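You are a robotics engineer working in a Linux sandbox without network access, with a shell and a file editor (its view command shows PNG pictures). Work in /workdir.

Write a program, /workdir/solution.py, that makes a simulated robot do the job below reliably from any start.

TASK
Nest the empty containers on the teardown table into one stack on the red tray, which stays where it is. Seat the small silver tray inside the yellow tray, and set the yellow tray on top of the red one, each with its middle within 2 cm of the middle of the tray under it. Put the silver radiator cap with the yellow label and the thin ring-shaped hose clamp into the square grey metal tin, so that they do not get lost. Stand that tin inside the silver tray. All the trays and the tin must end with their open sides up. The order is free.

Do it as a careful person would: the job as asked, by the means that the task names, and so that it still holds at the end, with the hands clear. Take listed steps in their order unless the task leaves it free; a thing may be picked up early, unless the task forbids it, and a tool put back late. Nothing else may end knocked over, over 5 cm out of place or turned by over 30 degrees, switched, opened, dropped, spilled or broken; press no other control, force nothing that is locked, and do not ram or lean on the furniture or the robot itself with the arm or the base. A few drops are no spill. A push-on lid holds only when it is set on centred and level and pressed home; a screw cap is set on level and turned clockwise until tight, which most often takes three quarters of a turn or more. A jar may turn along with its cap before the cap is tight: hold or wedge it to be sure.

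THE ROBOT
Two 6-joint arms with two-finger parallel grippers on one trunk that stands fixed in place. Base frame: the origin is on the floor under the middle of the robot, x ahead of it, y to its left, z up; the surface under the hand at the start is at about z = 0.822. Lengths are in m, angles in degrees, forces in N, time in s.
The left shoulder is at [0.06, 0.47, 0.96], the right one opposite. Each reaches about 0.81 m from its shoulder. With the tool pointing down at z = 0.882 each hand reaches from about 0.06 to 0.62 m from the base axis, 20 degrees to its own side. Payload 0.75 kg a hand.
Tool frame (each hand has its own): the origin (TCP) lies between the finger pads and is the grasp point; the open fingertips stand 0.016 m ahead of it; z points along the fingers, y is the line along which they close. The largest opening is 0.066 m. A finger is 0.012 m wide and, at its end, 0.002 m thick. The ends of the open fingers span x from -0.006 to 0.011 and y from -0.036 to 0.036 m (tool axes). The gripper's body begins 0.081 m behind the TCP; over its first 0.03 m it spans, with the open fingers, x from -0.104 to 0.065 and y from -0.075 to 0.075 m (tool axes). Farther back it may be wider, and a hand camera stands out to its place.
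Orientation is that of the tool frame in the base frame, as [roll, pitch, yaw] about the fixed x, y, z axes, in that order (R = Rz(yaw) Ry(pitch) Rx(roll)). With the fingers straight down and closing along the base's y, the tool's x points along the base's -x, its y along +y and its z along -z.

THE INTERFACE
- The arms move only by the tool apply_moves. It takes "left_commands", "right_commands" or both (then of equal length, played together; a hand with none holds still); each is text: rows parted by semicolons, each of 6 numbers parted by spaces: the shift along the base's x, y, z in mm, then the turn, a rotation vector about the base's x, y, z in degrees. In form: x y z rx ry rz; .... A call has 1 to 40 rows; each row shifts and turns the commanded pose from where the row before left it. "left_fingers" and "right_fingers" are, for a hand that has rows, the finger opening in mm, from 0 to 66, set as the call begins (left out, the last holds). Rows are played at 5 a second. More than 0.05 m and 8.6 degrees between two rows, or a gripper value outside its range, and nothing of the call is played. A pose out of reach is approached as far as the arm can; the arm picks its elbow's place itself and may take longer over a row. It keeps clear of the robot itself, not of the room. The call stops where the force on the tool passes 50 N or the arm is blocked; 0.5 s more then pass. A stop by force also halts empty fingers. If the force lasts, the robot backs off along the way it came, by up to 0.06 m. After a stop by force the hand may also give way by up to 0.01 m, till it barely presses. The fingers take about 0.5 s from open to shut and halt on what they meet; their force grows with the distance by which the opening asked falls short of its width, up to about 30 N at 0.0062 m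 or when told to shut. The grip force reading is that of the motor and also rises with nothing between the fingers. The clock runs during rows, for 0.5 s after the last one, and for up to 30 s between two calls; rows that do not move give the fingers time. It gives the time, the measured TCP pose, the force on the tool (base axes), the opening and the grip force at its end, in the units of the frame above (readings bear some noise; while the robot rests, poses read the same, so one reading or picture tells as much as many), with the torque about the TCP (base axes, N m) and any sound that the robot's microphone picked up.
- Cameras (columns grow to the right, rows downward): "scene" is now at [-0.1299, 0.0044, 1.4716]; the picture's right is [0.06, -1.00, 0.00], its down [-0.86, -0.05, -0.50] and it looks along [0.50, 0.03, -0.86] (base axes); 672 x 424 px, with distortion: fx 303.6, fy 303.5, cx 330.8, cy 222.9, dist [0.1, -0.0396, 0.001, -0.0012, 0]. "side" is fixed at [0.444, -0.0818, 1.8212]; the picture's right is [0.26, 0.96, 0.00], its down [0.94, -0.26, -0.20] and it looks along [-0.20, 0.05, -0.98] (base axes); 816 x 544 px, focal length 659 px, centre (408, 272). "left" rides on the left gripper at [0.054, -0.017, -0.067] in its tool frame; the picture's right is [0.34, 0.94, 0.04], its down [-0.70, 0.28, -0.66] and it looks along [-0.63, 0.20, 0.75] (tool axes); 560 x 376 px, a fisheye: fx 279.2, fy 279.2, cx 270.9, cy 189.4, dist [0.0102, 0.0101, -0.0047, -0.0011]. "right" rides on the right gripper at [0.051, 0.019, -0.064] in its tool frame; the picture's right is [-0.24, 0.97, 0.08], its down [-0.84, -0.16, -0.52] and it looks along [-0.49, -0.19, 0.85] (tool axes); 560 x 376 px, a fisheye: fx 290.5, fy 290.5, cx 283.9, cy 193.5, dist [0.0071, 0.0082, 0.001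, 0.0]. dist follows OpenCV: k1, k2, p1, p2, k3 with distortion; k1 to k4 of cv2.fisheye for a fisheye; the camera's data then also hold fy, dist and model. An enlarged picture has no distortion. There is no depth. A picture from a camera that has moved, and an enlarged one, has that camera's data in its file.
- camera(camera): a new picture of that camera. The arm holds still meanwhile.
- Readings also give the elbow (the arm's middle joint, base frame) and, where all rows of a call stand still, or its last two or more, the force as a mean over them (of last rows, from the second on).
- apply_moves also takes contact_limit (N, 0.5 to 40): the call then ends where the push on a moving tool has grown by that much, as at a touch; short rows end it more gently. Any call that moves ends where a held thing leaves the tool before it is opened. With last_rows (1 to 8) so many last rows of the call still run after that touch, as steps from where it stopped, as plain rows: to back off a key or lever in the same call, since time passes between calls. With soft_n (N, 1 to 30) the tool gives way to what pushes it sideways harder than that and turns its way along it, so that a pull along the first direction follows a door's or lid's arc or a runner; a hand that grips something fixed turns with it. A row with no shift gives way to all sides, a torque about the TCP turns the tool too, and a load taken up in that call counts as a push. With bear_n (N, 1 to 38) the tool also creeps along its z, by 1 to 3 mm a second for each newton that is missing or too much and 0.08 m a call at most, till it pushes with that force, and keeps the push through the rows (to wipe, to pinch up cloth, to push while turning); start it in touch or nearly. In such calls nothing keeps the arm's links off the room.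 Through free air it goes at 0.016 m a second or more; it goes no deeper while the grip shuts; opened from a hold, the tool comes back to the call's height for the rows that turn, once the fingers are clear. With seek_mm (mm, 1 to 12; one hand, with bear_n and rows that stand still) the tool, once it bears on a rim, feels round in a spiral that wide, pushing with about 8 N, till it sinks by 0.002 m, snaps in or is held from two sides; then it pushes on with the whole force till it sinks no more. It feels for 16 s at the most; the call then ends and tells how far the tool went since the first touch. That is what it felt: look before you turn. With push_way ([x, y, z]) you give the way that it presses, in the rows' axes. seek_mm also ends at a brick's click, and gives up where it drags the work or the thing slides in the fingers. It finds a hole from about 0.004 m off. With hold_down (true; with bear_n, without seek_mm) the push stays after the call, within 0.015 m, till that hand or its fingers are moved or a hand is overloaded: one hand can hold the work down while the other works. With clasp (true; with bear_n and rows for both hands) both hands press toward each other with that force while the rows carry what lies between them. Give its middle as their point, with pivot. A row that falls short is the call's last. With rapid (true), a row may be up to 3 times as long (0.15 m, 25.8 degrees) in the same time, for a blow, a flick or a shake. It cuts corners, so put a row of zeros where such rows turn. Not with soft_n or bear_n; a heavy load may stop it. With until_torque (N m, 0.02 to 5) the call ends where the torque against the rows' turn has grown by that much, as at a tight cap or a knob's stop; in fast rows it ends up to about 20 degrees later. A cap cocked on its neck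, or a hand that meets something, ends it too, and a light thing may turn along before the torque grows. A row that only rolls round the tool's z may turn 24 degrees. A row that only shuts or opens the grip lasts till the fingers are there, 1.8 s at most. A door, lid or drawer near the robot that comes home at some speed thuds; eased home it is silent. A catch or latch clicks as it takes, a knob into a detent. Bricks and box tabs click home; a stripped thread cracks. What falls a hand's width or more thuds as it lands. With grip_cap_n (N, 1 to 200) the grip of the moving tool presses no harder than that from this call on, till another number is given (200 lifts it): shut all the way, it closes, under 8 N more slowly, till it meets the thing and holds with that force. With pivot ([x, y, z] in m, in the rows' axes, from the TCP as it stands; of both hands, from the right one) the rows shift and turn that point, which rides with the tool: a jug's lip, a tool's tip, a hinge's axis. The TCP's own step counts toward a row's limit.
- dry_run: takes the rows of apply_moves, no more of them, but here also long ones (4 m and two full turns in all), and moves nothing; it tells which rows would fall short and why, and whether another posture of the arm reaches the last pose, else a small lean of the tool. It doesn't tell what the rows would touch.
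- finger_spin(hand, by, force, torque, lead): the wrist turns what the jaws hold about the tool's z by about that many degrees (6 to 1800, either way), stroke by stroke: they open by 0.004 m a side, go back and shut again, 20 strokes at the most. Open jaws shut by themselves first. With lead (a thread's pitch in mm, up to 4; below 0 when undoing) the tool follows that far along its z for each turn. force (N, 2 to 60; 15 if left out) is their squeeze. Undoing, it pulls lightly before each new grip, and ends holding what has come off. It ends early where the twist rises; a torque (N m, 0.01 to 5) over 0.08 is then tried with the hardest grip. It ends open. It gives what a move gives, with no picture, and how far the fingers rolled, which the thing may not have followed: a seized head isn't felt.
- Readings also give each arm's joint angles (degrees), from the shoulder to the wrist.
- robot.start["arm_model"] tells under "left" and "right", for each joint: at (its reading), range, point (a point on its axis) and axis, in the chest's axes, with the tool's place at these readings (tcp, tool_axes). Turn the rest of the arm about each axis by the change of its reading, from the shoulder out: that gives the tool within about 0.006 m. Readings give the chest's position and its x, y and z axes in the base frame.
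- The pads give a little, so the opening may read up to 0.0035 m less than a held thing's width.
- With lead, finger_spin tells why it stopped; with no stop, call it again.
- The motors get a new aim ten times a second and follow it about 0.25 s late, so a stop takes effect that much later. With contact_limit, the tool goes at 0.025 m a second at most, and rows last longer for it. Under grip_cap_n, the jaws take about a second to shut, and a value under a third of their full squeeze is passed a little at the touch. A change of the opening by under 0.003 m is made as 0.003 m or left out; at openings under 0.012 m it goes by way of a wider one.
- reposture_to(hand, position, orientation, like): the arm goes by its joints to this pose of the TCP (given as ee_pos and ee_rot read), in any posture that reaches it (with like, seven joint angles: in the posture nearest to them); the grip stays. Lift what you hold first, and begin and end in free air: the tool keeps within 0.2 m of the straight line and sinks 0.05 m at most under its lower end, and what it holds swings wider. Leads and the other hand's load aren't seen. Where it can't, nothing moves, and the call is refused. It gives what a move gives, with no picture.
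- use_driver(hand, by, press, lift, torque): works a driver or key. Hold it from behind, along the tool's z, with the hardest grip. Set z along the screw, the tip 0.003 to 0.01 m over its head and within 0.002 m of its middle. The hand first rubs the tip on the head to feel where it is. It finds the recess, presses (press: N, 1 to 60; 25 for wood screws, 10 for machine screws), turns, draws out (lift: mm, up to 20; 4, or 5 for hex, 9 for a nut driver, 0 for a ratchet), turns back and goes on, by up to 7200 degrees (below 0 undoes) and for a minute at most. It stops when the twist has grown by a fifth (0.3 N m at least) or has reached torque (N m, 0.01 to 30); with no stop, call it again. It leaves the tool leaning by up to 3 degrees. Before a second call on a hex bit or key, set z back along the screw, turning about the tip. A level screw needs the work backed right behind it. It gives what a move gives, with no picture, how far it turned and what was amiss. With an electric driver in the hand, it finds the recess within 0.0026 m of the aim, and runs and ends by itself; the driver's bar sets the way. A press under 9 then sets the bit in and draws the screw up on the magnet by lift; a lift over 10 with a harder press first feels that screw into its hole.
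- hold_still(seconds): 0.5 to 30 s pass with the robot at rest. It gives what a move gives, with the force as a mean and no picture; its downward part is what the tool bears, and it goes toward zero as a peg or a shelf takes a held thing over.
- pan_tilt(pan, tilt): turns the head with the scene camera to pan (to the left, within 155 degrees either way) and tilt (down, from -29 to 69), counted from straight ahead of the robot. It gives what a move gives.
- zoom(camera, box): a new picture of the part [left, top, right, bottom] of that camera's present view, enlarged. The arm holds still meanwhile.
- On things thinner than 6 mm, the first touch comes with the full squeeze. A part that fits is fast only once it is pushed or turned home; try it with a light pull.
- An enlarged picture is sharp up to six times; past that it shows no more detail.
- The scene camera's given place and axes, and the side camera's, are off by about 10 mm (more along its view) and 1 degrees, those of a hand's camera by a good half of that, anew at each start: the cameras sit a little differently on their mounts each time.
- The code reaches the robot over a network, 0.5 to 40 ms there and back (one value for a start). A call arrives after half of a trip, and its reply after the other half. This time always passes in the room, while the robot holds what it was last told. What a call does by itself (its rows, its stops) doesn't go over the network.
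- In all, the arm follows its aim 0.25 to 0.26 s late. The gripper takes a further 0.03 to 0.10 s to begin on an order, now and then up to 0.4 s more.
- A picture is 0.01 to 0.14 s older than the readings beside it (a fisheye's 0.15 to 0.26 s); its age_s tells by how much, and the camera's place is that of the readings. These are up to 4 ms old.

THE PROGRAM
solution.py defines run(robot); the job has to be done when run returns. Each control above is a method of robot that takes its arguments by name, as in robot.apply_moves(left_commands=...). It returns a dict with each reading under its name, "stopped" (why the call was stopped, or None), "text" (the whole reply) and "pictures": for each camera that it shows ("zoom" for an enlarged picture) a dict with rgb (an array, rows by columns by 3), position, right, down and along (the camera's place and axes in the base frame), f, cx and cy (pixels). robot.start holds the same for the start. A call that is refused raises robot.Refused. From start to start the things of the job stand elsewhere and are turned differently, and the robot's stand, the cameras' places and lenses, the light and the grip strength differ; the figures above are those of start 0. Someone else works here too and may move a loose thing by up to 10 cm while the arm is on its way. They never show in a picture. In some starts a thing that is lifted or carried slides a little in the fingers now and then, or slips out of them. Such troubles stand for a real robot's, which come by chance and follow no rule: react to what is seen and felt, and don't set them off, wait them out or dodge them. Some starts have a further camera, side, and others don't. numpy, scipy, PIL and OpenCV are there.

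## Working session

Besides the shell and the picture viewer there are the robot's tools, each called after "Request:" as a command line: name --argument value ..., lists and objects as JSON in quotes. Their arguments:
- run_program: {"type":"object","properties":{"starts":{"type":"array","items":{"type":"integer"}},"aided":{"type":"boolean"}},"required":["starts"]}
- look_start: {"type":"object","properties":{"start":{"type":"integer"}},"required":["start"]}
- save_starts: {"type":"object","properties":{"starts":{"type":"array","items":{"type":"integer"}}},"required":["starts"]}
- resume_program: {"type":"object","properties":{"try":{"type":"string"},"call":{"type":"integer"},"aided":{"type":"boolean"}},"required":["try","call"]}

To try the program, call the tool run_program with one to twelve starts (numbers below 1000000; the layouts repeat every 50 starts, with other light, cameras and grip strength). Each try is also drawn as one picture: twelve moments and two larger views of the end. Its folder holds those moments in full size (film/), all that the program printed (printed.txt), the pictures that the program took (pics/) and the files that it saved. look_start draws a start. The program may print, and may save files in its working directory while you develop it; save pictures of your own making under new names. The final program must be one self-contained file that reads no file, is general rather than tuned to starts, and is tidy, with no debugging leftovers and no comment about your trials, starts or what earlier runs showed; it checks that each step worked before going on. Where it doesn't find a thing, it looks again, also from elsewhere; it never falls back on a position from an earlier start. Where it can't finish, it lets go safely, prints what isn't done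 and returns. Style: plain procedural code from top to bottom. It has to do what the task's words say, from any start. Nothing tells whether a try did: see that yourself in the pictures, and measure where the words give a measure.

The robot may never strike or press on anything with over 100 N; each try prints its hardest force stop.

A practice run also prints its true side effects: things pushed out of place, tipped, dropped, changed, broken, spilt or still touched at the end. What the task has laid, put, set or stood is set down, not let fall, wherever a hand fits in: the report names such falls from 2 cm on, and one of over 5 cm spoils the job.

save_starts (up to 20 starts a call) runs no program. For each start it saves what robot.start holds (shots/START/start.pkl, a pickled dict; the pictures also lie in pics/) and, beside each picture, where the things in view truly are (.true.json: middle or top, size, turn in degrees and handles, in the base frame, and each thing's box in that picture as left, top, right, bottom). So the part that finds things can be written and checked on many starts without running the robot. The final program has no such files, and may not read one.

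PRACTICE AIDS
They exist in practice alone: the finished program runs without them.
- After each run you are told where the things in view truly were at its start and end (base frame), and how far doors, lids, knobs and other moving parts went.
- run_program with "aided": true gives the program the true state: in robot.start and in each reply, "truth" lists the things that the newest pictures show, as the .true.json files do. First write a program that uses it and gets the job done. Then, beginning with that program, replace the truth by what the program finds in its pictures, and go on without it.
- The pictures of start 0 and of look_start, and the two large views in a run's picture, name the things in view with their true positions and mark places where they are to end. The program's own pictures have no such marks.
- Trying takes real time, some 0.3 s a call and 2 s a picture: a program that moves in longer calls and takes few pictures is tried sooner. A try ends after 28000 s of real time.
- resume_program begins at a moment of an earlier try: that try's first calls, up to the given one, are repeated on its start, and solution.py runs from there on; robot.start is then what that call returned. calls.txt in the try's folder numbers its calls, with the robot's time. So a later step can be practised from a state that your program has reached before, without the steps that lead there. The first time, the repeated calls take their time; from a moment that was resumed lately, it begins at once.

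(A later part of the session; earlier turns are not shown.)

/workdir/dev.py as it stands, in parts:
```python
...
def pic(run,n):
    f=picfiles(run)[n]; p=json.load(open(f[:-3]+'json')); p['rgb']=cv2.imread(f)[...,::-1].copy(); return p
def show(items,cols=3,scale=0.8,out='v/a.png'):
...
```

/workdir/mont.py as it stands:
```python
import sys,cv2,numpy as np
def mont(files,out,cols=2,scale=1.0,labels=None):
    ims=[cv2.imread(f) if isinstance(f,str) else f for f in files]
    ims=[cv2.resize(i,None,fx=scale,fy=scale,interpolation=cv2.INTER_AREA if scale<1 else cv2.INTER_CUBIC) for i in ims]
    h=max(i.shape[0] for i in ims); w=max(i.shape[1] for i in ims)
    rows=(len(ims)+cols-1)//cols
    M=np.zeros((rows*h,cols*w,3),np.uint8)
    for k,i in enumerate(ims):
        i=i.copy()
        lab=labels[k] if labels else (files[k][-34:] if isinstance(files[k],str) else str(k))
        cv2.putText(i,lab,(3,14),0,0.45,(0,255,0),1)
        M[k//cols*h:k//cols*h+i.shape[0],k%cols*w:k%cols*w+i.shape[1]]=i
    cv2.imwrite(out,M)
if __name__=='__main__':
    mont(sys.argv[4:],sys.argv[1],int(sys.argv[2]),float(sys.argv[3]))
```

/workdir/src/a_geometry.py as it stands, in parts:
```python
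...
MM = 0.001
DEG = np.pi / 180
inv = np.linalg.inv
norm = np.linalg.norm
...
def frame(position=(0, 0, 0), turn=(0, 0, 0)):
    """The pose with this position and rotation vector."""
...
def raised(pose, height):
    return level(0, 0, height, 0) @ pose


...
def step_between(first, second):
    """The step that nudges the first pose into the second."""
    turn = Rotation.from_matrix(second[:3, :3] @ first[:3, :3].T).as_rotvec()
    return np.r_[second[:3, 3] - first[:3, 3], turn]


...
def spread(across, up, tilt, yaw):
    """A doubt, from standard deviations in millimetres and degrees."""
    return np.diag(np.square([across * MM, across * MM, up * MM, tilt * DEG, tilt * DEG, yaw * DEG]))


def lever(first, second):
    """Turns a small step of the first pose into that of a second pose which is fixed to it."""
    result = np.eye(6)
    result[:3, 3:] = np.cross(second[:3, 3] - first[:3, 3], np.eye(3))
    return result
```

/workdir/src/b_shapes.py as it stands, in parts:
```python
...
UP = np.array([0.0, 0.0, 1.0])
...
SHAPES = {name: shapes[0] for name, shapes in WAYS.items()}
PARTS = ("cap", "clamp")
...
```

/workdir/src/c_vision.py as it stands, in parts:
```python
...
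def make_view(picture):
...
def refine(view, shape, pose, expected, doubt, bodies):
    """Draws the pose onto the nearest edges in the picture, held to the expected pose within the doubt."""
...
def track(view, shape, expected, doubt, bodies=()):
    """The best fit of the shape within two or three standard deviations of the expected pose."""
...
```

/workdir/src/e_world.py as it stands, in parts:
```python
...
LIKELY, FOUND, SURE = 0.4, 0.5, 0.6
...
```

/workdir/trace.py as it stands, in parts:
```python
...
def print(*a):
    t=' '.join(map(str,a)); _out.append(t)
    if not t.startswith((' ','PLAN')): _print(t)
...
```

View /workdir/v/a.png

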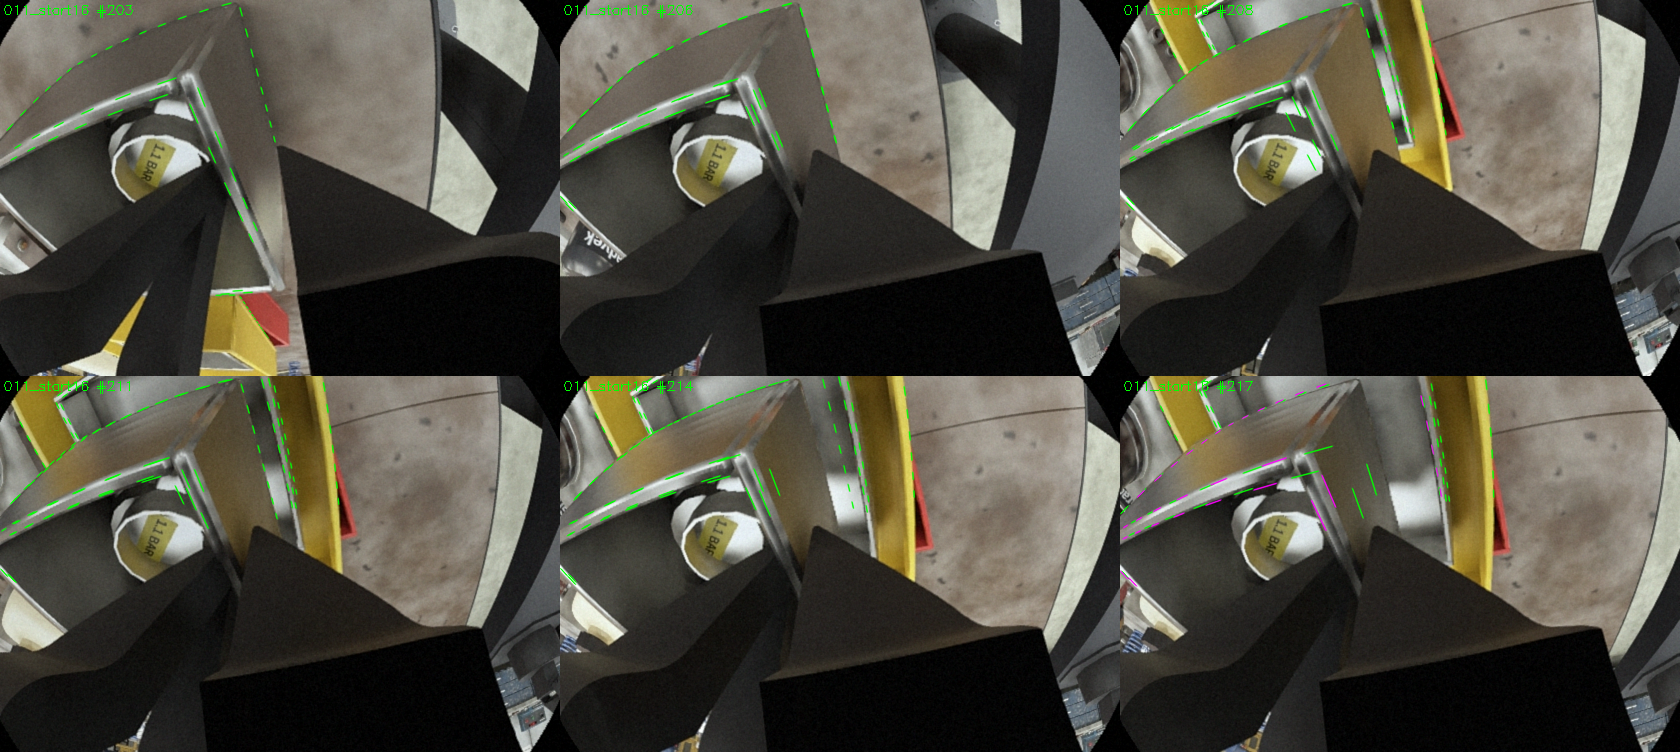

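```bash
cd /workdir && cat > t16.py <<'E'
import glob,re,sys,numpy as np
ms={}
for f in sorted(glob.glob('runs/*/trace.txt')):
    if int(f[5:8])<int(sys.argv[1]) or f[5:8]=='010': continue
    nm=None
    for l in open(f):
        if l.startswith('PLAN'): nm=l.split()[1]; lean=l.split('lean')[1].split()[0]
        m=re.match(r'\s+#(\d+) grip\s+m([\d.]+) n(\d+) \[(.*?)\] open ([\d.]+)',l)
        if m:
            v=np.array(m[4].split(),float); ms.setdefault(nm,[]).append((float(m[2]),int(m[3])))
            if abs(v[:3]).max()>2.5 or abs(v[3:]).max()>2.5 or (float(m[2])<0.45 and nm not in('cap','clamp')):
                if nm not in ('cap','clamp') or abs(v[:3]).max()>2.5: print(f[5:-10],nm,lean,m[1],m[2],m[3],v,m[5])
for k,v in ms.items():
    v=np.array(v); print(k,len(v),np.percentile(v[:,0],[0,5,25,50,95]).round(2),np.percentile(v[:,1],[0,5,25,50,95]))
E
python3 t16.py 7
```

```text
009_start0 clamp 21 71 0.61 63 [ 0.5  5.5  1.7 -0.   0.  -0.9] 38.9
009_start14 cap 21 45 0.76 64 [  3.9  -2.5   0.4  -0.9  -0.6 -12.3] 43.5
009_start14 silver 0 143 0.70 65 [ 1.4  0.8 -0.4  2.4 -4.8 -0. ] 3.7
009_start15 yellow 0 78 0.00 8 [0. 0. 0. 0. 0. 0.] 3.5
009_start15 yellow 0 81 0.00 8 [0. 0. 0. 0. 0. 0.] 3.5
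009_start15 yellow 0 84 0.00 8 [0. 0. 0. 0. 0. 0.] 3.5
009_start15 yellow 0 87 0.00 8 [0. 0. 0. 0. 0. 0.] 3.5
009_start15 yellow 0 93 0.00 8 [0. 0. 0. 0. 0. 0.] 3.5
009_start15 yellow 42 112 0.00 5 [0. 0. 0. 0. 0. 0.] 3.5
009_start15 yellow 42 115 0.00 5 [0. 0. 0. 0. 0. 0.] 3.6
009_start15 yellow 42 118 0.00 5 [0. 0. 0. 0. 0. 0.] 3.6
009_start15 yellow 42 124 0.00 5 [0. 0. 0. 0. 0. 0.] 3.5
009_start15 silver 7 180 0.61 63 [-0.3 -0.7 -2.8 -0.9  0.3  0.2] 3.7
009_start2 yellow 42 81 0.00 5 [0. 0. 0. 0. 0. 0.] 3.5
009_start2 yellow 35 127 0.00 10 [0. 0. 0. 0. 0. 0.] 3.5
009_start2 yellow 35 129 0.00 10 [0. 0. 0. 0. 0. 0.] 3.5
009_start2 yellow 35 132 0.00 10 [0. 0. 0. 0. 0. 0.] 3.5
009_start2 yellow 35 138 0.00 10 [0. 0. 0. 0. 0. 0.] 3.5
009_start2 silver 0 160 0.64 31 [-0.7 -1.   0.8 -2.2  2.8  0.6] 3.5
009_start2 silver 0 171 0.68 29 [ 1.4  0.1  0.6  1.2 -3.1 -0.2] 3.5
009_start2 silver 21 192 0.00 11 [0. 0. 0. 0. 0. 0.] 3.5
009_start2 silver 21 194 0.00 11 [0. 0. 0. 0. 0. 0.] 3.5
009_start2 silver 21 197 0.00 11 [0. 0. 0. 0. 0. 0.] 3.5
009_start2 silver 21 202 0.00 11 [0. 0. 0. 0. 0. 0.] 3.5
009_start2 tin 7 222 0.51 21 [-1.1  2.9  2.   1.3 -0.9  0.3] 2.9
009_start4 yellow 0 76 0.00 7 [0. 0. 0. 0. 0. 0.] 3.4
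009_start4 yellow 0 78 0.00 7 [0. 0. 0. 0. 0. 0.] 3.4
009_start4 yellow 0 81 0.00 7 [0. 0. 0. 0. 0. 0.] 3.4
009_start4 yellow 0 87 0.00 7 [0. 0. 0. 0. 0. 0.] 3.4
009_start4 yellow 42 109 0.80 33 [-1.7  1.7 -3.9  0.9  1.1  0.1] 3.4
009_start4 silver 0 145 0.60 40 [-0.6 -0.4 -4.3 -1.5 -1.7  0.3] 3.6
011_start1 yellow 35 82 0.80 15 [ 0.7  2.6 -2.5  1.3 -0.2  0.4] 3.3
011_start16 yellow 28 108 0.63 11 [-0.3  0.1 -4.7  2.1  0.9  0.2] 3.4
011_start16 silver 7 141 0.59 70 [ -1.    1.7 -12.8   1.8   0.   -0.1] 3.6
011_start16 silver 28 175 0.50 25 [-2.  -1.1 -4.5 -1.7  0.9 -0.7] 3.6
011_start16 tin 14 211 0.65 37 [-8.6  0.8  3.2  1.4  4.5  0.7] 3.4
011_start16 tin 14 214 0.54 35 [-6.4  0.6  3.6  1.   1.8  0.2] 3.4
011_start16 tin 14 217 0.49 33 [-6.5  0.5  2.   0.3  0.9  0.3] 3.4
011_start16 tin 14 222 0.46 29 [ 7.1 -0.9  7.5  0.7 -4.9 -0.6] 4.7
011_start16 tin 10 228 0.52 36 [-11.    2.   -3.5   0.8   7.7   1.7] 3.4
011_start16 tin 10 231 0.46 36 [-9.5  0.9 -0.1  1.7  3.4 -0.1] 3.4
011_start16 tin 10 234 0.36 34 [0. 0. 0. 0. 0. 0.] 3.4
011_start16 tin 10 237 0.40 36 [0. 0. 0. 0. 0. 0.] 3.4
011_start16 tin 10 242 0.53 32 [-5.8 -2.2  1.3 -1.4  3.7  0.5] 4.2
011_start16 tin 28 263 0.63 35 [ 2.8  0.9  0.   1.9 -0.6  0.4] 3.4
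011_start16 tin 28 274 0.72 23 [ 2.6  0.7 -0.7 -0.  -0.9 -0.5] 3.4
011_start17 silver 7 230 0.69 39 [ 1.3  0.6  6.4  0.6 -5.5  0.3] 4.1
011_start17 tin 7 250 0.65 66 [-0.3  0.3  3.5 -0.1  0.6  0.2] 2.7
011_start3 clamp 0 72 0.64 62 [-1.4  0.9 -2.6 -1.3  0.1  0.7] 38.0
011_start7 yellow 35 84 0.22 25 [0. 0. 0. 0. 0. 0.] 3.5
011_start7 yellow 35 87 0.18 32 [0. 0. 0. 0. 0. 0.] 3.5
011_start7 tin 7 241 0.59 55 [ 5.9 -3.3 -7.3 -2.1 -4.4 -0.9] 3.2
011_start7 tin 7 243 0.59 53 [-2.2  4.2 -3.2  3.6  1.9  0.6] 3.2
cap 57 [0.58 0.59 0.62 0.66 0.76] [64. 64. 66. 71. 74.]
clamp 58 [0.38 0.44 0.54 0.6  0.68] [60.  62.  64.  65.5 69. ]
yellow 80 [0.   0.   0.51 0.73 0.88] [ 5.  5. 10. 15. 32.]
silver 94 [0.   0.48 0.58 0.62 0.72] [11. 19. 31. 52. 83.]
tin 71 [0.36 0.46 0.56 0.62 0.7 ] [16. 23. 36. 48. 73.]
```

```bash
cd /workdir && grep -n "grip  " runs/011_start7/trace.txt | tail -12 | cut -c1-100; grep -n "grip  " runs/011_start16/trace.txt | sed -n '9,24p' | cut -c1-100; python3 -c "
from dev import *
show([('011_start7',[238,241,243]),('011_start16',[139,141,144])],3,1.0)"
```

```text
203:    #178 grip        m0.90 n19 [-0.8 -0.6 -1.0 -0.1  0.6 -0.1] open 3.5
206:    #180 grip        m0.91 n19 [-0.2  0.0 -0.9  0.2  0.4  0.0] open 3.5
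212:    #183 grip        m0.90 n19 [-0.0 -0.1 -0.2 -0.0  0.1 -0.0] open 3.5
219:    #188 grip        m0.90 n19 [ 0.0 -0.6  1.3 -0.5 -0.7 -0.3] open 3.5
250:    #209 grip        m0.50 n53 [-0.5 -0.5 -0.4  0.1  0.2  0.8] open 3.5
252:    #212 grip        m0.58 n50 [-0.0  0.0 -0.1  0.2 -0.2  0.3] open 3.5
257:    #215 grip        m0.55 n50 [-0.3 -0.3 -0.2 -0.2  0.7  0.6] open 3.5
263:    #221 grip        m0.58 n48 [ 0.6 -0.1  1.7  0.6  0.0 -0.7] open 3.5
290:    #241 grip        m0.59 n55 [ 5.9 -3.3 -7.3 -2.1 -4.4 -0.9] open 3.2
293:    #243 grip        m0.59 n53 [-2.2  4.2 -3.2  3.6  1.9  0.6] open 3.2
300:    #246 grip        m0.58 n54 [-0.3  0.9 -0.4  0.9  0.2  0.3] open 3.2
308:    #253 grip        m0.59 n52 [ 0.1  1.1  0.3  1.0 -0.2  0.3] open 3.2
99:    #63 grip        m0.47 n64 [-0.1 -0.0 -0.2 -0.4 -0.1 -0.7] open 38.2
142:    #102 grip        m0.74 n14 [-0.3 -0.6 -0.8  0.3  0.1 -0.1] open 3.4
144:    #105 grip        m0.69 n14 [-0.2  0.2 -1.3  0.7 -0.1 -0.1] open 3.4
149:    #108 grip        m0.63 n11 [-0.3  0.1 -4.7  2.1  0.9  0.2] open 3.4
154:    #111 grip        m0.64 n11 [-0.3 -0.2  0.3 -0.3  0.4 -0.0] open 3.4
160:    #116 grip        m0.68 n12 [ 0.1 -0.0  0.2 -0.2  0.3  0.1] open 3.4
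180:    #137 grip        m0.61 n67 [-0.2 -0.2  0.3 -0.6  0.1  0.0] open 3.6
185:    #141 grip        m0.59 n70 [ -1.0   1.7 -12.8   1.8   0.0  -0.1] open 3.6
189:    #144 grip        m0.59 n70 [-0.1 -0.3  0.3 -0.3  0.1 -0.1] open 3.6
193:    #147 grip        m0.58 n70 [ 0.0  0.0 -0.2  0.1  0.1  0.0] open 3.6
198:    #152 grip        m0.57 n70 [ 0.2  0.8 -1.5  1.6 -0.3  0.2] open 3.9
225:    #173 grip        m0.47 n25 [-1.6  1.0 -0.9 -0.0  0.7  0.6] open 3.6
227:    #175 grip        m0.50 n25 [-2.0 -1.1 -4.5 -1.7  0.9 -0.7] open 3.6
232:    #178 grip        m0.49 n22 [ 0.7  1.3 -0.6  0.2 -0.2 -0.0] open 3.6
237:    #181 grip        m0.53 n25 [ 0.0  0.0 -0.0  0.1  0.0 -0.0] open 3.6
243:    #186 grip        m0.51 n24 [ 0.3 -0.1 -0.2  0.1 -0.2  0.0] open 3.6Traceback (most recent call last):
  File "<string>", line 3, in <module>
    show([('011_start7',[238,241,243]),('011_start16',[139,141,144])],3,1.0)
    ~~~~^^^^^^^^^^^^^^^^^^^^^^^^^^^^^^^^^^^^^^^^^^^^^^^^^^^^^^^^^^^^^^^^^^^^
  File "/workdir/dev.py", line 33, in show
    im=pic(run,n)['rgb'][...,::-1].copy()
       ~~~^^^^^^^
  File "/workdir/dev.py", line 27, in pic
    f=picfiles(run)[n]; p=json.load(open(f[:-3]+'json')); p['rgb']=cv2.imread(f)[...,::-1].copy(); return p
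      ~~~~~~~~~~~~~^^^
KeyError: 139
```

View /workdir/v/a.png

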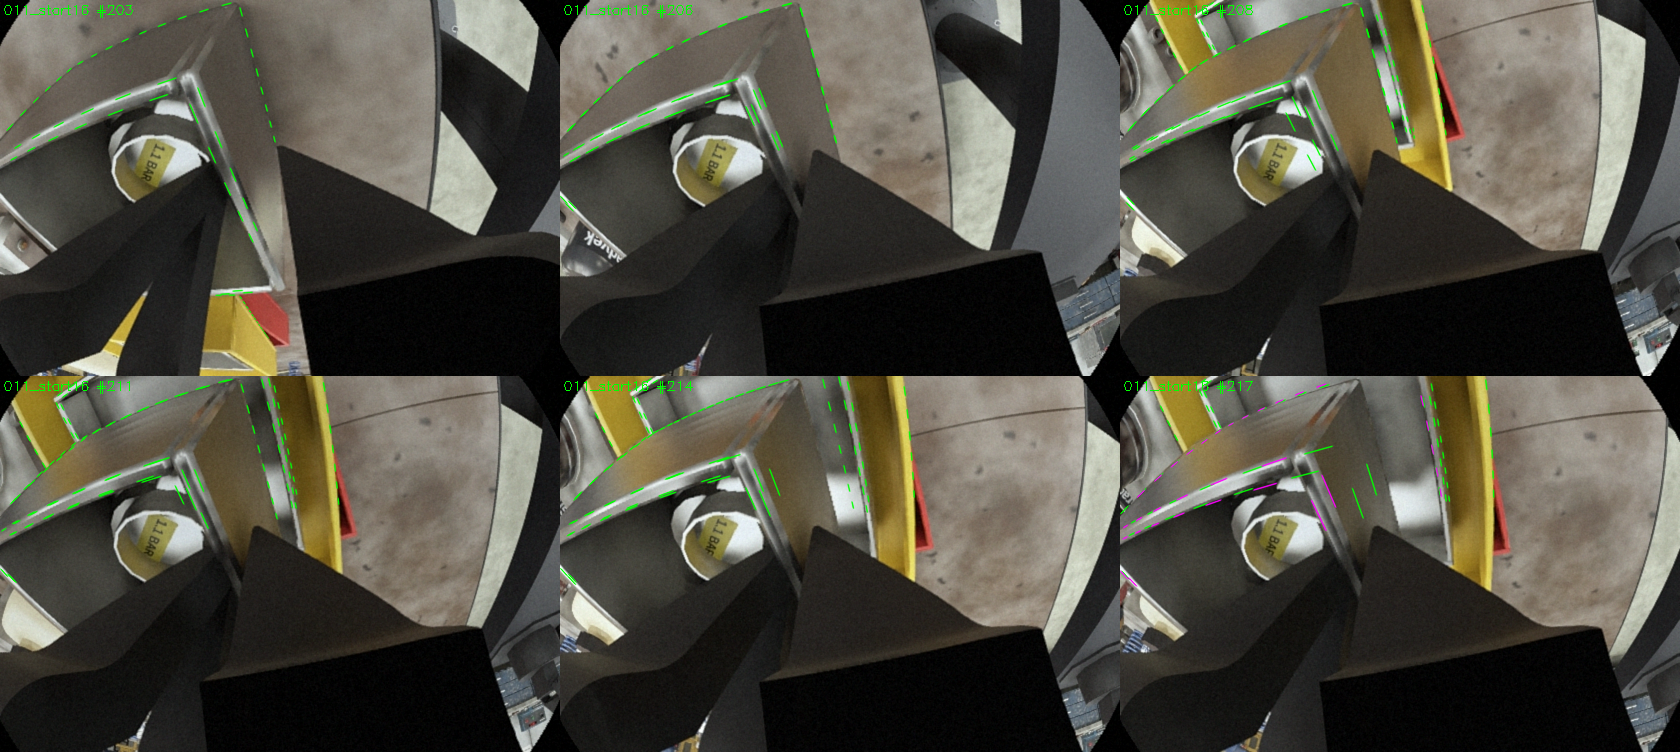

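```bash
cd /workdir && python3 -c "
from dev import *
show([('011_start7',[238,241,243]),('011_start16',[137,141,144])],3,0.9)"
```

```text
(no output)
```

View /workdir/v/a.png

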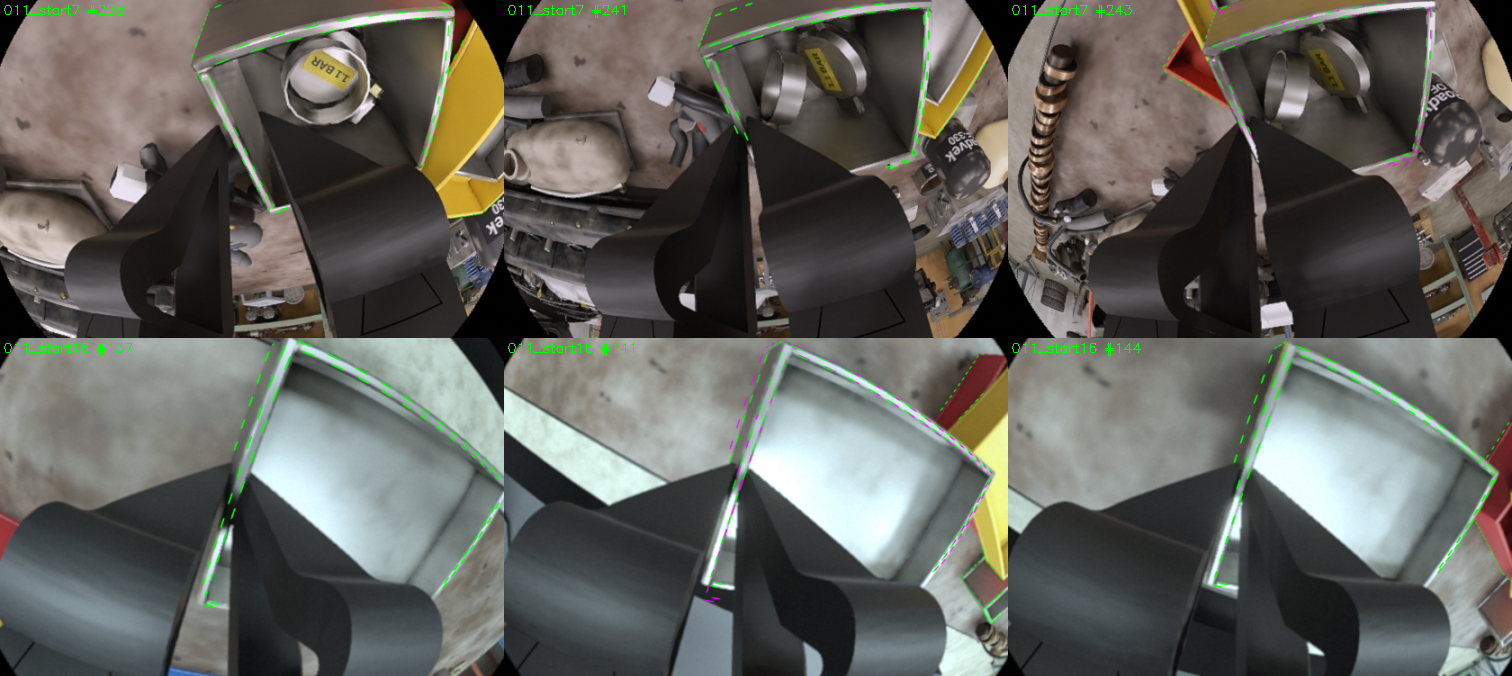

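```bash
cd /workdir && python3 - <<'E'
from dev import *
L=pickle.load(open('runs/011_start17/log.pkl','rb'))
for n in (117,120,123,124,127):
    k,a,o=L['rec'][n-1]
    r=np.array([x.split() for x in a['left_commands'].split(';')],float)
    print(n,len(r),r.sum(0),np.array(o['left_ee_pos'])/MM,o['left_ee_rot'],o['left_joint angles'],o['left_force'])
    if n==123: print(r[:, :].round(1)[::3])
print(L['start']['arm_model']['left']['range'])
E
sed -n '194,212p' runs/011_start17/trace.txt | sed 's/ err .*//; s/  */ /g' | cut -c1-150
```

```text
117 29 [ -12.9 -210.4   22.7   -1.3   -1.6   32.5] [ 392.1 -136.2  930.4] [-176.6, -35.8, -93.6] [56.2, 60.8, 0.0, 22.0, 19.6, 66.7, 140.7] [-15.0, 22.6, -4.0]
120 10 [ 3.2 -7.9 -2.4 -8.4 -0.1  1.3] [ 390.9 -142.8  897.6] [-177.6, -41.7, -91.3] [55.8, 55.8, 0.0, 40.4, 27.4, 50.0, 133.9] [22.3, -31.7, -4.3]
123 9 [  0.2  -0.0 -13.9  -0.6   0.3  -0.5] [ 390.4 -143.7  898.2] [-177.5, -43.2, -92.3] [55.6, 55.3, 0.0, 41.9, 30.0, 48.5, 131.0] [-9.1, 11.5, -6.3]
[[ -1.7   2.5 -34.1   2.3   1.6  -0.0]
 [  0.0   0.1  -3.1  -0.1   0.2  -0.2]
 [ -0.0   0.0  -0.7  -0.1  -0.0   0.0]]
124 5 [ 0.0  0.0 15.2  0.0  0.0  0.0] [ 391.5 -144.4  909.1] [-177.3, -43.2, -92.3] [55.6, 55.3, 0.0, 40.0, 28.9, 50.2, 132.4] [-7.4, 11.2, -8.1]
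127 10 [-0.2  0.9 37.5  0.1 -0.1  0.0] [ 391.9 -144.7  945.5] [-177.3, -43.1, -92.3] [55.5, 54.9, 0.0, 33.7, 26.6, 56.1, 136.3] [-7.9, 9.6, -9.0]
[[-175.0, 175.0], [-104.0, 70.0], [0.0, 0.0], [2.0, 178.0], [-175.0, 175.0], [-105.0, 126.0], [-175.0, 175.0]]
 #181 sight red tr m0.00 n0 NO [0.0 0.0 0.0 0.0 0.0 0.0]
 load yel over base [-1.2 7.2 86.9] tilt 7.0 TRUE [ 6.0 2.0 80.0] tilt 8
 #183 move left [ 1.4 -6.9 -33.4] miss [ 2.1 0.5 1.4 -0.0 -0.3 0.8] strain 1.09
 #184 grip m0.69 n10 [ 0.0 0.1 0.0 0.0 -0.0 0.1] open 3.4
 #185 scene yellow m0.79 n50 ok [ 0.2 -1.5 0.2 0.0 -0.4 0.0]
 #184 sight red tr m0.00 n0 NO [0.0 0.0 0.0 0.0 0.0 0.0]
 load yel over base [ 2.8 0.7 54.9] tilt 0.7 TRUE [10.0 -2.0 47.0] tilt 2
 #186 move left [-2.3 1.0 -1.6] miss [-1.4 -0.5 0.8 -0.1 0.3 -0.1] strain 0.57
 #187 grip m0.67 n10 [ 0.0 0.1 0.0 0.0 -0.0 0.0] open 3.4
 #188 scene yellow m0.82 n50 ok [ 0.1 -0.0 -0.2 -0.0 -0.1 0.1]
 #187 sight red tr m0.00 n0 NO [0.0 0.0 0.0 0.0 0.0 0.0]
 load yel over base [-1.5 -0.2 52.4] tilt 0.2 TRUE [ 6.0 -3.0 45.0] tilt 1
 #189 move left [ 1.1 0.7 -13.3] miss [ 1.7 -1.3 8.9 -0.7 -0.3 -0.1] strain 0.54
 #191 touch from #189 moved [-1.3 2.4 -0.1 0.5 0.1 -0.0] above aim 9.2
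 #192 grip m0.67 n10 [ 0.0 0.1 -0.0 0.0 -0.0 0.1] open 3.4
 #193 scene yellow m0.81 n50 ok [ 0.1 -0.3 -0.1 0.0 -0.0 -0.0]
 #192 sight red tr m0.00 n0 NO [0.0 0.0 0.0 0.0 0.0 0.0]
 load yel over base [ 0.4 1.0 49.2] tilt 0.8 TRUE [ 8.0 -2.0 42.0] tilt 1
 #195 move left [ 0.0 0.0 95.7] miss [ 3.0 -4.5 0.6 -1.7 -0.7 0.0] strain 1.28
```

```bash
cd /workdir && rm -rf src_v2 && cp -r src src_v2 && cat > t17.py <<'E'
from dev import *
import re
from multiprocessing import Pool
def tool_doubt(tool,pose,*s):
    A=lever(tool,pose)@np.kron(np.eye(2),tool[:3,:3])*(np.array(s)*[MM,MM,MM,DEG,DEG,DEG]); return A@A.T
def mg(view,sh,tool,grip,bodies):
    pose=tool@inv(grip)
    a=refine(view,sh,pose,pose,tool_doubt(tool,pose,.7,.3,.7,.7,.7,.5),bodies)
    b=track(view,sh,raised(pose,-4*MM),tool_doubt(tool,pose,4,.3,6,2.5,5,1),bodies)
    return a,b
def do(run):
    L=pickle.load(open(f'runs/{run}/log.pkl','rb')); out=[]; grip=None
    for l in open(f'runs/{run}/trace.txt'):
        if l.startswith('PLAN'):
            nm=next(n for n in SHAPES if l[5:].startswith(n))
            if 'lean 10 ' not in l: grip=None
        m=re.match(r'\s+#(\d+) grip',l)
        if not m or nm in PARTS: continue
        n=int(m[1]); V=L['views'][n]; f=next(f for f in L['fits'] if f['n']==n and f['name']==nm)
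        view=make_view(pic(run,n)); view.pose=V['cam']; tool=V['tool']; sh=SHAPES[nm]
        if grip is None: grip=inv(f['expected'])@tool; out.append(f'{run} {nm}')
        a,b=mg(view,sh,tool,grip,f['bodies'])
        pose=tool@inv(grip); sgn=np.sign((inv(tool)@pose)[1,3])
        wrong=grip@frame((0,0,0.016))@frame((0,0,0.018),(-sgn*25*DEG,0,0))@frame((0,0,-0.016))
        wrong2=grip@frame((0,0,0.016))@frame((0,0,0.018),(sgn*25*DEG,0,0))@frame((0,0,-0.016))
        w=[max(x.match for x in mg(view,sh,tool,g,f['bodies'])) for g in (wrong,wrong2)]
        d=lambda x: step_between(np.eye(4),inv(tool)@x.pose@grip)*U
        pick=b if b.match>a.match+0.08 else a
        out.append(f'   #{n} a{a.match:.2f} b{b.match:.2f} n{a.support/(a.match+1e-9):.0f} wrong {w[0]:.2f} {w[1]:.2f} {"B" if pick is b else "a"} {d(pick)}')
        if pick.match>LIKELY: grip=inv(pick.pose)@tool
    return out
if __name__=='__main__':
    runs=[r[5:] for p in sys.argv[1:] for r in sorted(glob.glob(f'runs/{p}')) if os.path.isdir(r)]
    for o in Pool(2).map(do,runs): print('\n'.join(o))
E
OMP_NUM_THREADS=1 python3 t17.py '011_*' '009_*' > a.txt; python3 - <<'E'
import re,numpy as np
S={}
for l in open('/workdir/a.txt'):
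    if not l.startswith(' '): h=l.strip(); nm=h.split()[1]; continue
    m=re.match(r'\s+#(\d+) a([\d.]+) b([\d.]+) n(\d+) wrong ([\d.]+) ([\d.]+) (.) \[(.*)\]',l)
    v=np.array(m[8].split(),float); best=float(m[3] if m[7]=='B' else m[2])
    S.setdefault(nm,[]).append((best,float(m[5]),float(m[6])))
    if m[7]=='B' or abs(v).max()>2.5 or 0<best<0.45: print(h,re.sub(' +',' ',l.strip()))
for k,v in S.items():
    v=np.array(v); print(k,len(v),'blind',(v[:,0]==0).sum(),np.percentile(v[v[:,0]>0,0],[0,5,50]).round(2),'wrong',np.percentile(v[:,1],[50,75,90,100]).round(2),np.percentile(v[:,2],[50,75,90,100]).round(2))
E
```

```text
011_start1 yellow tray #82 a0.49 b0.72 n15 wrong 0.40 0.14 B [-1.4 0.1 7.6 2.3 3.4 0.0]
011_start1 silver tray #114 a0.16 b0.47 n15 wrong 0.10 0.00 B [ 4.3 0.3 16.5 1.8 6.6 0.9]
011_start1 silver tray #125 a0.25 b0.00 n15 wrong 0.00 0.34 a [-0.1 -0.2 -0.1 0.1 -0.1 0.1]
011_start16 yellow tray #108 a0.14 b0.61 n13 wrong 0.13 0.08 B [ 2.4 0.0 5.4 -0.2 0.8 0.1]
011_start16 silver tray #141 a0.35 b0.58 n69 wrong 0.44 0.32 B [-1.5 -0.1 11.0 1.2 -0.7 0.2]
011_start16 silver tray #173 a0.39 b0.37 n27 wrong 0.31 0.00 a [ 0.3 0.1 0.3 0.0 -0.3 -0.4]
011_start16 silver tray #175 a0.33 b0.56 n26 wrong 0.25 0.00 B [ 4.2 0.0 4.1 0.2 1.7 -0.4]
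011_start16 tin #222 a0.36 b0.51 n36 wrong 0.33 0.39 B [-0.2 0.2 -0.8 7.6 -1.3 0.2]
011_start16 tin #225 a0.33 b0.65 n35 wrong 0.47 0.23 B [ 0.3 0.2 2.0 -6.4 -0.1 -0.0]
011_start16 tin #231 a0.39 b0.59 n40 wrong 0.40 0.33 B [ 2.8 0.7 -2.0 -0.0 -2.6 -0.2]
011_start16 tin #274 a0.54 b0.62 n29 wrong 0.39 0.29 B [-0.1 -0.1 -1.0 1.7 -1.3 -0.4]
011_start17 silver tray #230 a0.33 b0.67 n53 wrong 0.43 0.00 B [-0.1 0.8 -0.6 5.3 -0.4 0.6]
011_start17 tin #250 a0.58 b0.65 n67 wrong 0.35 0.19 a [-0.7 -0.4 -2.9 -0.2 -0.1 -0.1]
011_start18 yellow tray #102 a0.50 b0.73 n20 wrong 0.07 0.01 B [-1.0 -0.1 3.7 -0.0 -3.2 1.1]
011_start18 tin #165 a0.43 b0.44 n33 wrong 0.27 0.22 a [-0.8 0.0 -0.3 -0.4 0.4 -0.6]
011_start19 yellow tray #81 a0.62 b0.71 n18 wrong 0.47 0.37 B [-1.7 -0.1 5.5 1.5 3.6 -0.8]
011_start19 yellow tray #84 a0.62 b0.74 n19 wrong 0.40 0.37 B [-2.8 -0.0 3.2 -0.3 0.6 -0.3]
011_start7 tin #241 a0.36 b0.53 n52 wrong 0.41 0.30 B [ 0.1 -0.5 8.4 1.3 -2.3 -0.1]
009_start0 yellow tray #98 a0.68 b0.79 n18 wrong 0.08 0.10 B [ 0.8 0.1 -4.8 -1.5 2.2 -0.4]
009_start0 tin #161 a0.40 b0.52 n43 wrong 0.31 0.24 B [-1.5 0.5 0.2 0.2 0.0 0.2]
009_start14 yellow tray #98 a0.59 b0.80 n19 wrong 0.08 0.03 B [ 1.4 0.1 -3.6 -1.4 1.2 -0.3]
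009_start14 silver tray #143 a0.52 b0.71 n66 wrong 0.44 0.38 B [ 0.8 0.1 0.7 0.4 -4.8 0.1]
009_start2 silver tray #158 a0.42 b0.53 n31 wrong 0.27 0.26 B [ 0.3 -0.1 3.4 1.0 -2.4 0.5]
009_start2 silver tray #171 a0.52 b0.72 n30 wrong 0.27 0.06 B [ 0.5 0.0 -0.0 0.2 -4.7 0.0]
009_start2 tin #222 a0.38 b0.45 n21 wrong 0.55 0.25 a [ 1.7 0.6 -0.8 -1.7 -0.7 0.6]
009_start2 tin #224 a0.44 b0.63 n23 wrong 0.45 0.29 B [ 1.9 0.3 4.2 -2.4 -1.0 0.3]
009_start2 tin #235 a0.52 b0.63 n21 wrong 0.50 0.32 B [ 0.5 0.0 -1.1 -1.0 -2.8 -0.0]
009_start4 yellow tray #109 a0.62 b0.72 n33 wrong 0.49 0.00 B [-3.7 0.0 0.4 2.0 0.3 0.1]
009_start4 silver tray #145 a0.27 b0.59 n34 wrong 0.27 0.20 B [-0.1 -0.2 5.8 0.5 0.2 -0.1]
yellow 80 blind 7 [0.6  0.62 0.74] wrong [0.14 0.29 0.42 0.76] [0.   0.04 0.14 0.46]
silver 94 blind 4 [0.25 0.49 0.59] wrong [0.34 0.43 0.47 0.59] [0.26 0.35 0.42 0.57]
tin 71 blind 0 [0.38 0.5  0.59] wrong [0.36 0.41 0.45 0.55] [0.27 0.32 0.37 0.49]
```

```bash
cd /workdir && grep -A4 "011_start1 silver" a.txt | cut -c1-60; python3 -c "
from dev import *
show([('011_start1',[114,125]),('009_start2',[192,81]),('009_start15',[78,112]),('011_start17',[115]),('009_start2',[222])],4,0.7)"
```

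```text
011_start1 silver tray
   #114 a0.16 b0.47 n15 wrong 0.10 0.00 B [ 4.3  0.3 16.5  1
   #116 a0.54 b0.45 n26 wrong 0.30 0.31 a [-0.1  0.0 -0.1 -0
   #119 a0.48 b0.47 n26 wrong 0.35 0.26 a [ 0.0  0.0  0.0  0
   #125 a0.25 b0.00 n15 wrong 0.00 0.34 a [-0.1 -0.2 -0.1  0
```

View /workdir/v/a.png

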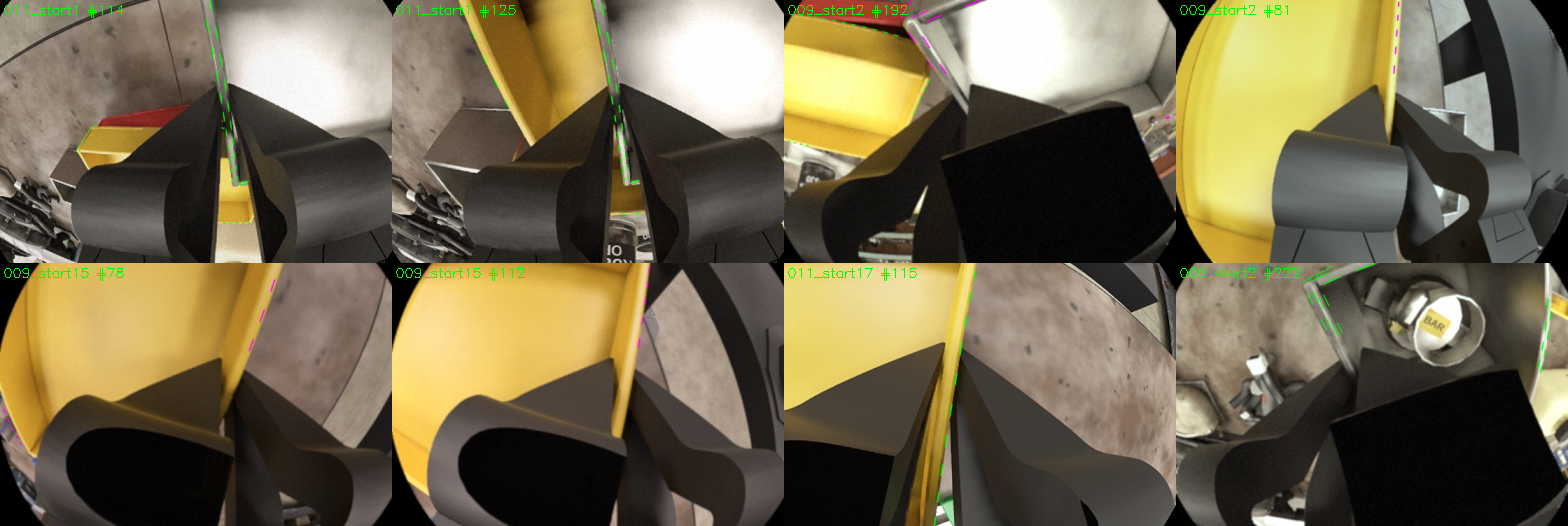

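```bash
cd /workdir && cat > t18.py <<'E'
from dev import *
import re
from multiprocessing import Pool
def do(run):
    L=pickle.load(open(f'runs/{run}/log.pkl','rb')); out=[]; seen=set()
    for l in open(f'runs/{run}/trace.txt'):
        if l.startswith('PLAN'): nm=next(n for n in SHAPES if l[5:].startswith(n)); k=0
        m=re.match(r'\s+#(\d+) grip\s+m([\d.]+) n(\d+)',l)
        if m: tool=L['views'][int(m[1])]['tool']; gm=(float(m[2]),int(m[3]))
        m=re.match(r'\s+#(\d+) scene',l)
        if not m or m[1] in seen: continue
        seen.add(m[1]); k+=1
        if k>2: continue
        n=int(m[1]); f=[f for f in L['fits'] if f['n']==n and f['name']==nm][-1]
        view=make_view(pic(run,n)); view.pose=f['cam']; sh=SHAPES[nm]; pose=f['pose']
        out_=(pose-tool)[:3,3]*[1,1,0]; ax=np.cross(out_/norm(out_),UP); piv=frame(tool[:3,3])
        w=[]
        for ang in (15,30):
            P=raised(piv@frame(turn=ax*ang*DEG)@inv(piv)@pose,0.018)
            there=lever(tool,P)
            w.append(track(view,sh,P,f['doubt']+there@spread(8,8,2,2)@there.T,f['bodies']).match)
        out.append((run,nm,n,f['match'],len(f['px'][0]) if f['px'] else 0,*gm,*w))
    return out
if __name__=='__main__':
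    runs=[r[5:] for p in sys.argv[1:] for r in sorted(glob.glob(f'runs/{p}')) if os.path.isdir(r)]
    R=[x for o in Pool(2).map(do,runs) for x in o]
    for nm in ('yellow tray','silver tray','tin'):
        v=np.array([r[3:] for r in R if r[1]==nm]); ok=v[:,0]>0
        print(nm,len(v),'blind',(~ok).sum(),'right',(100*np.percentile(v[ok,0],[0,5,25,50])),'n',np.percentile(v[:,1],[5,25,50]),'wrong15',100*np.percentile(v[ok,4],[25,50,75,90]),'wrong30',100*np.percentile(v[ok,5],[25,50,75,90]))
    for r in R:
        if r[3]<0.55: print(r[0],r[1],r[2],'scene %.2f n%d hand %.2f n%d wrong %.2f %.2f'%r[3:])
E
OMP_NUM_THREADS=1 python3 t18.py '011_*' '009_*'
```

```text
yellow tray 37 blind 1 right [27.6 78.6 85.2 87.7] n [23.4 43.0 50.0] wrong15 [56.9 80.6 87.1 88.0] wrong30 [21.4 27.1 35.3 47.4]
silver tray 40 blind 6 right [52.3 53.4 56.5 60.5] n [ 0.0 31.0 78.5] wrong15 [46.7 55.4 58.9 62.7] wrong30 [20.9 27.3 33.8 39.0]
tin 32 blind 0 right [55.6 59.8 67.1 69.6] n [32.4 42.8 54.5] wrong15 [43.2 59.5 69.8 72.4] wrong30 [26.3 37.3 43.1 63.4]
011_start1 silver tray 117 scene 0.53 n91 hand 0.65 n22 wrong 0.56 0.21
011_start16 silver tray 142 scene 0.52 n75 hand 0.59 n70 wrong 0.55 0.28
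011_start16 silver tray 179 scene 0.54 n65 hand 0.49 n22 wrong 0.65 0.21
011_start18 silver tray 137 scene 0.00 n0 hand 0.71 n74 wrong 0.00 0.00
011_start18 silver tray 140 scene 0.00 n0 hand 0.70 n74 wrong 0.00 0.00
011_start3 silver tray 163 scene 0.54 n91 hand 0.58 n54 wrong 0.52 0.26
011_start5 silver tray 118 scene 0.00 n0 hand 0.70 n83 wrong 0.00 0.00
011_start5 silver tray 121 scene 0.00 n0 hand 0.68 n83 wrong 0.00 0.00
011_start7 yellow tray 85 scene 0.28 n36 hand 0.22 n25 wrong 0.31 0.22
011_start7 yellow tray 152 scene 0.00 n6 hand 0.85 n9 wrong 0.00 0.00
009_start0 silver tray 133 scene 0.00 n0 hand 0.66 n86 wrong 0.00 0.00
009_start0 silver tray 136 scene 0.00 n0 hand 0.67 n86 wrong 0.00 0.00
009_start14 silver tray 135 scene 0.54 n77 hand 0.74 n79 wrong 0.40 0.27
009_start2 silver tray 161 scene 0.53 n80 hand 0.64 n31 wrong 0.57 0.32
```

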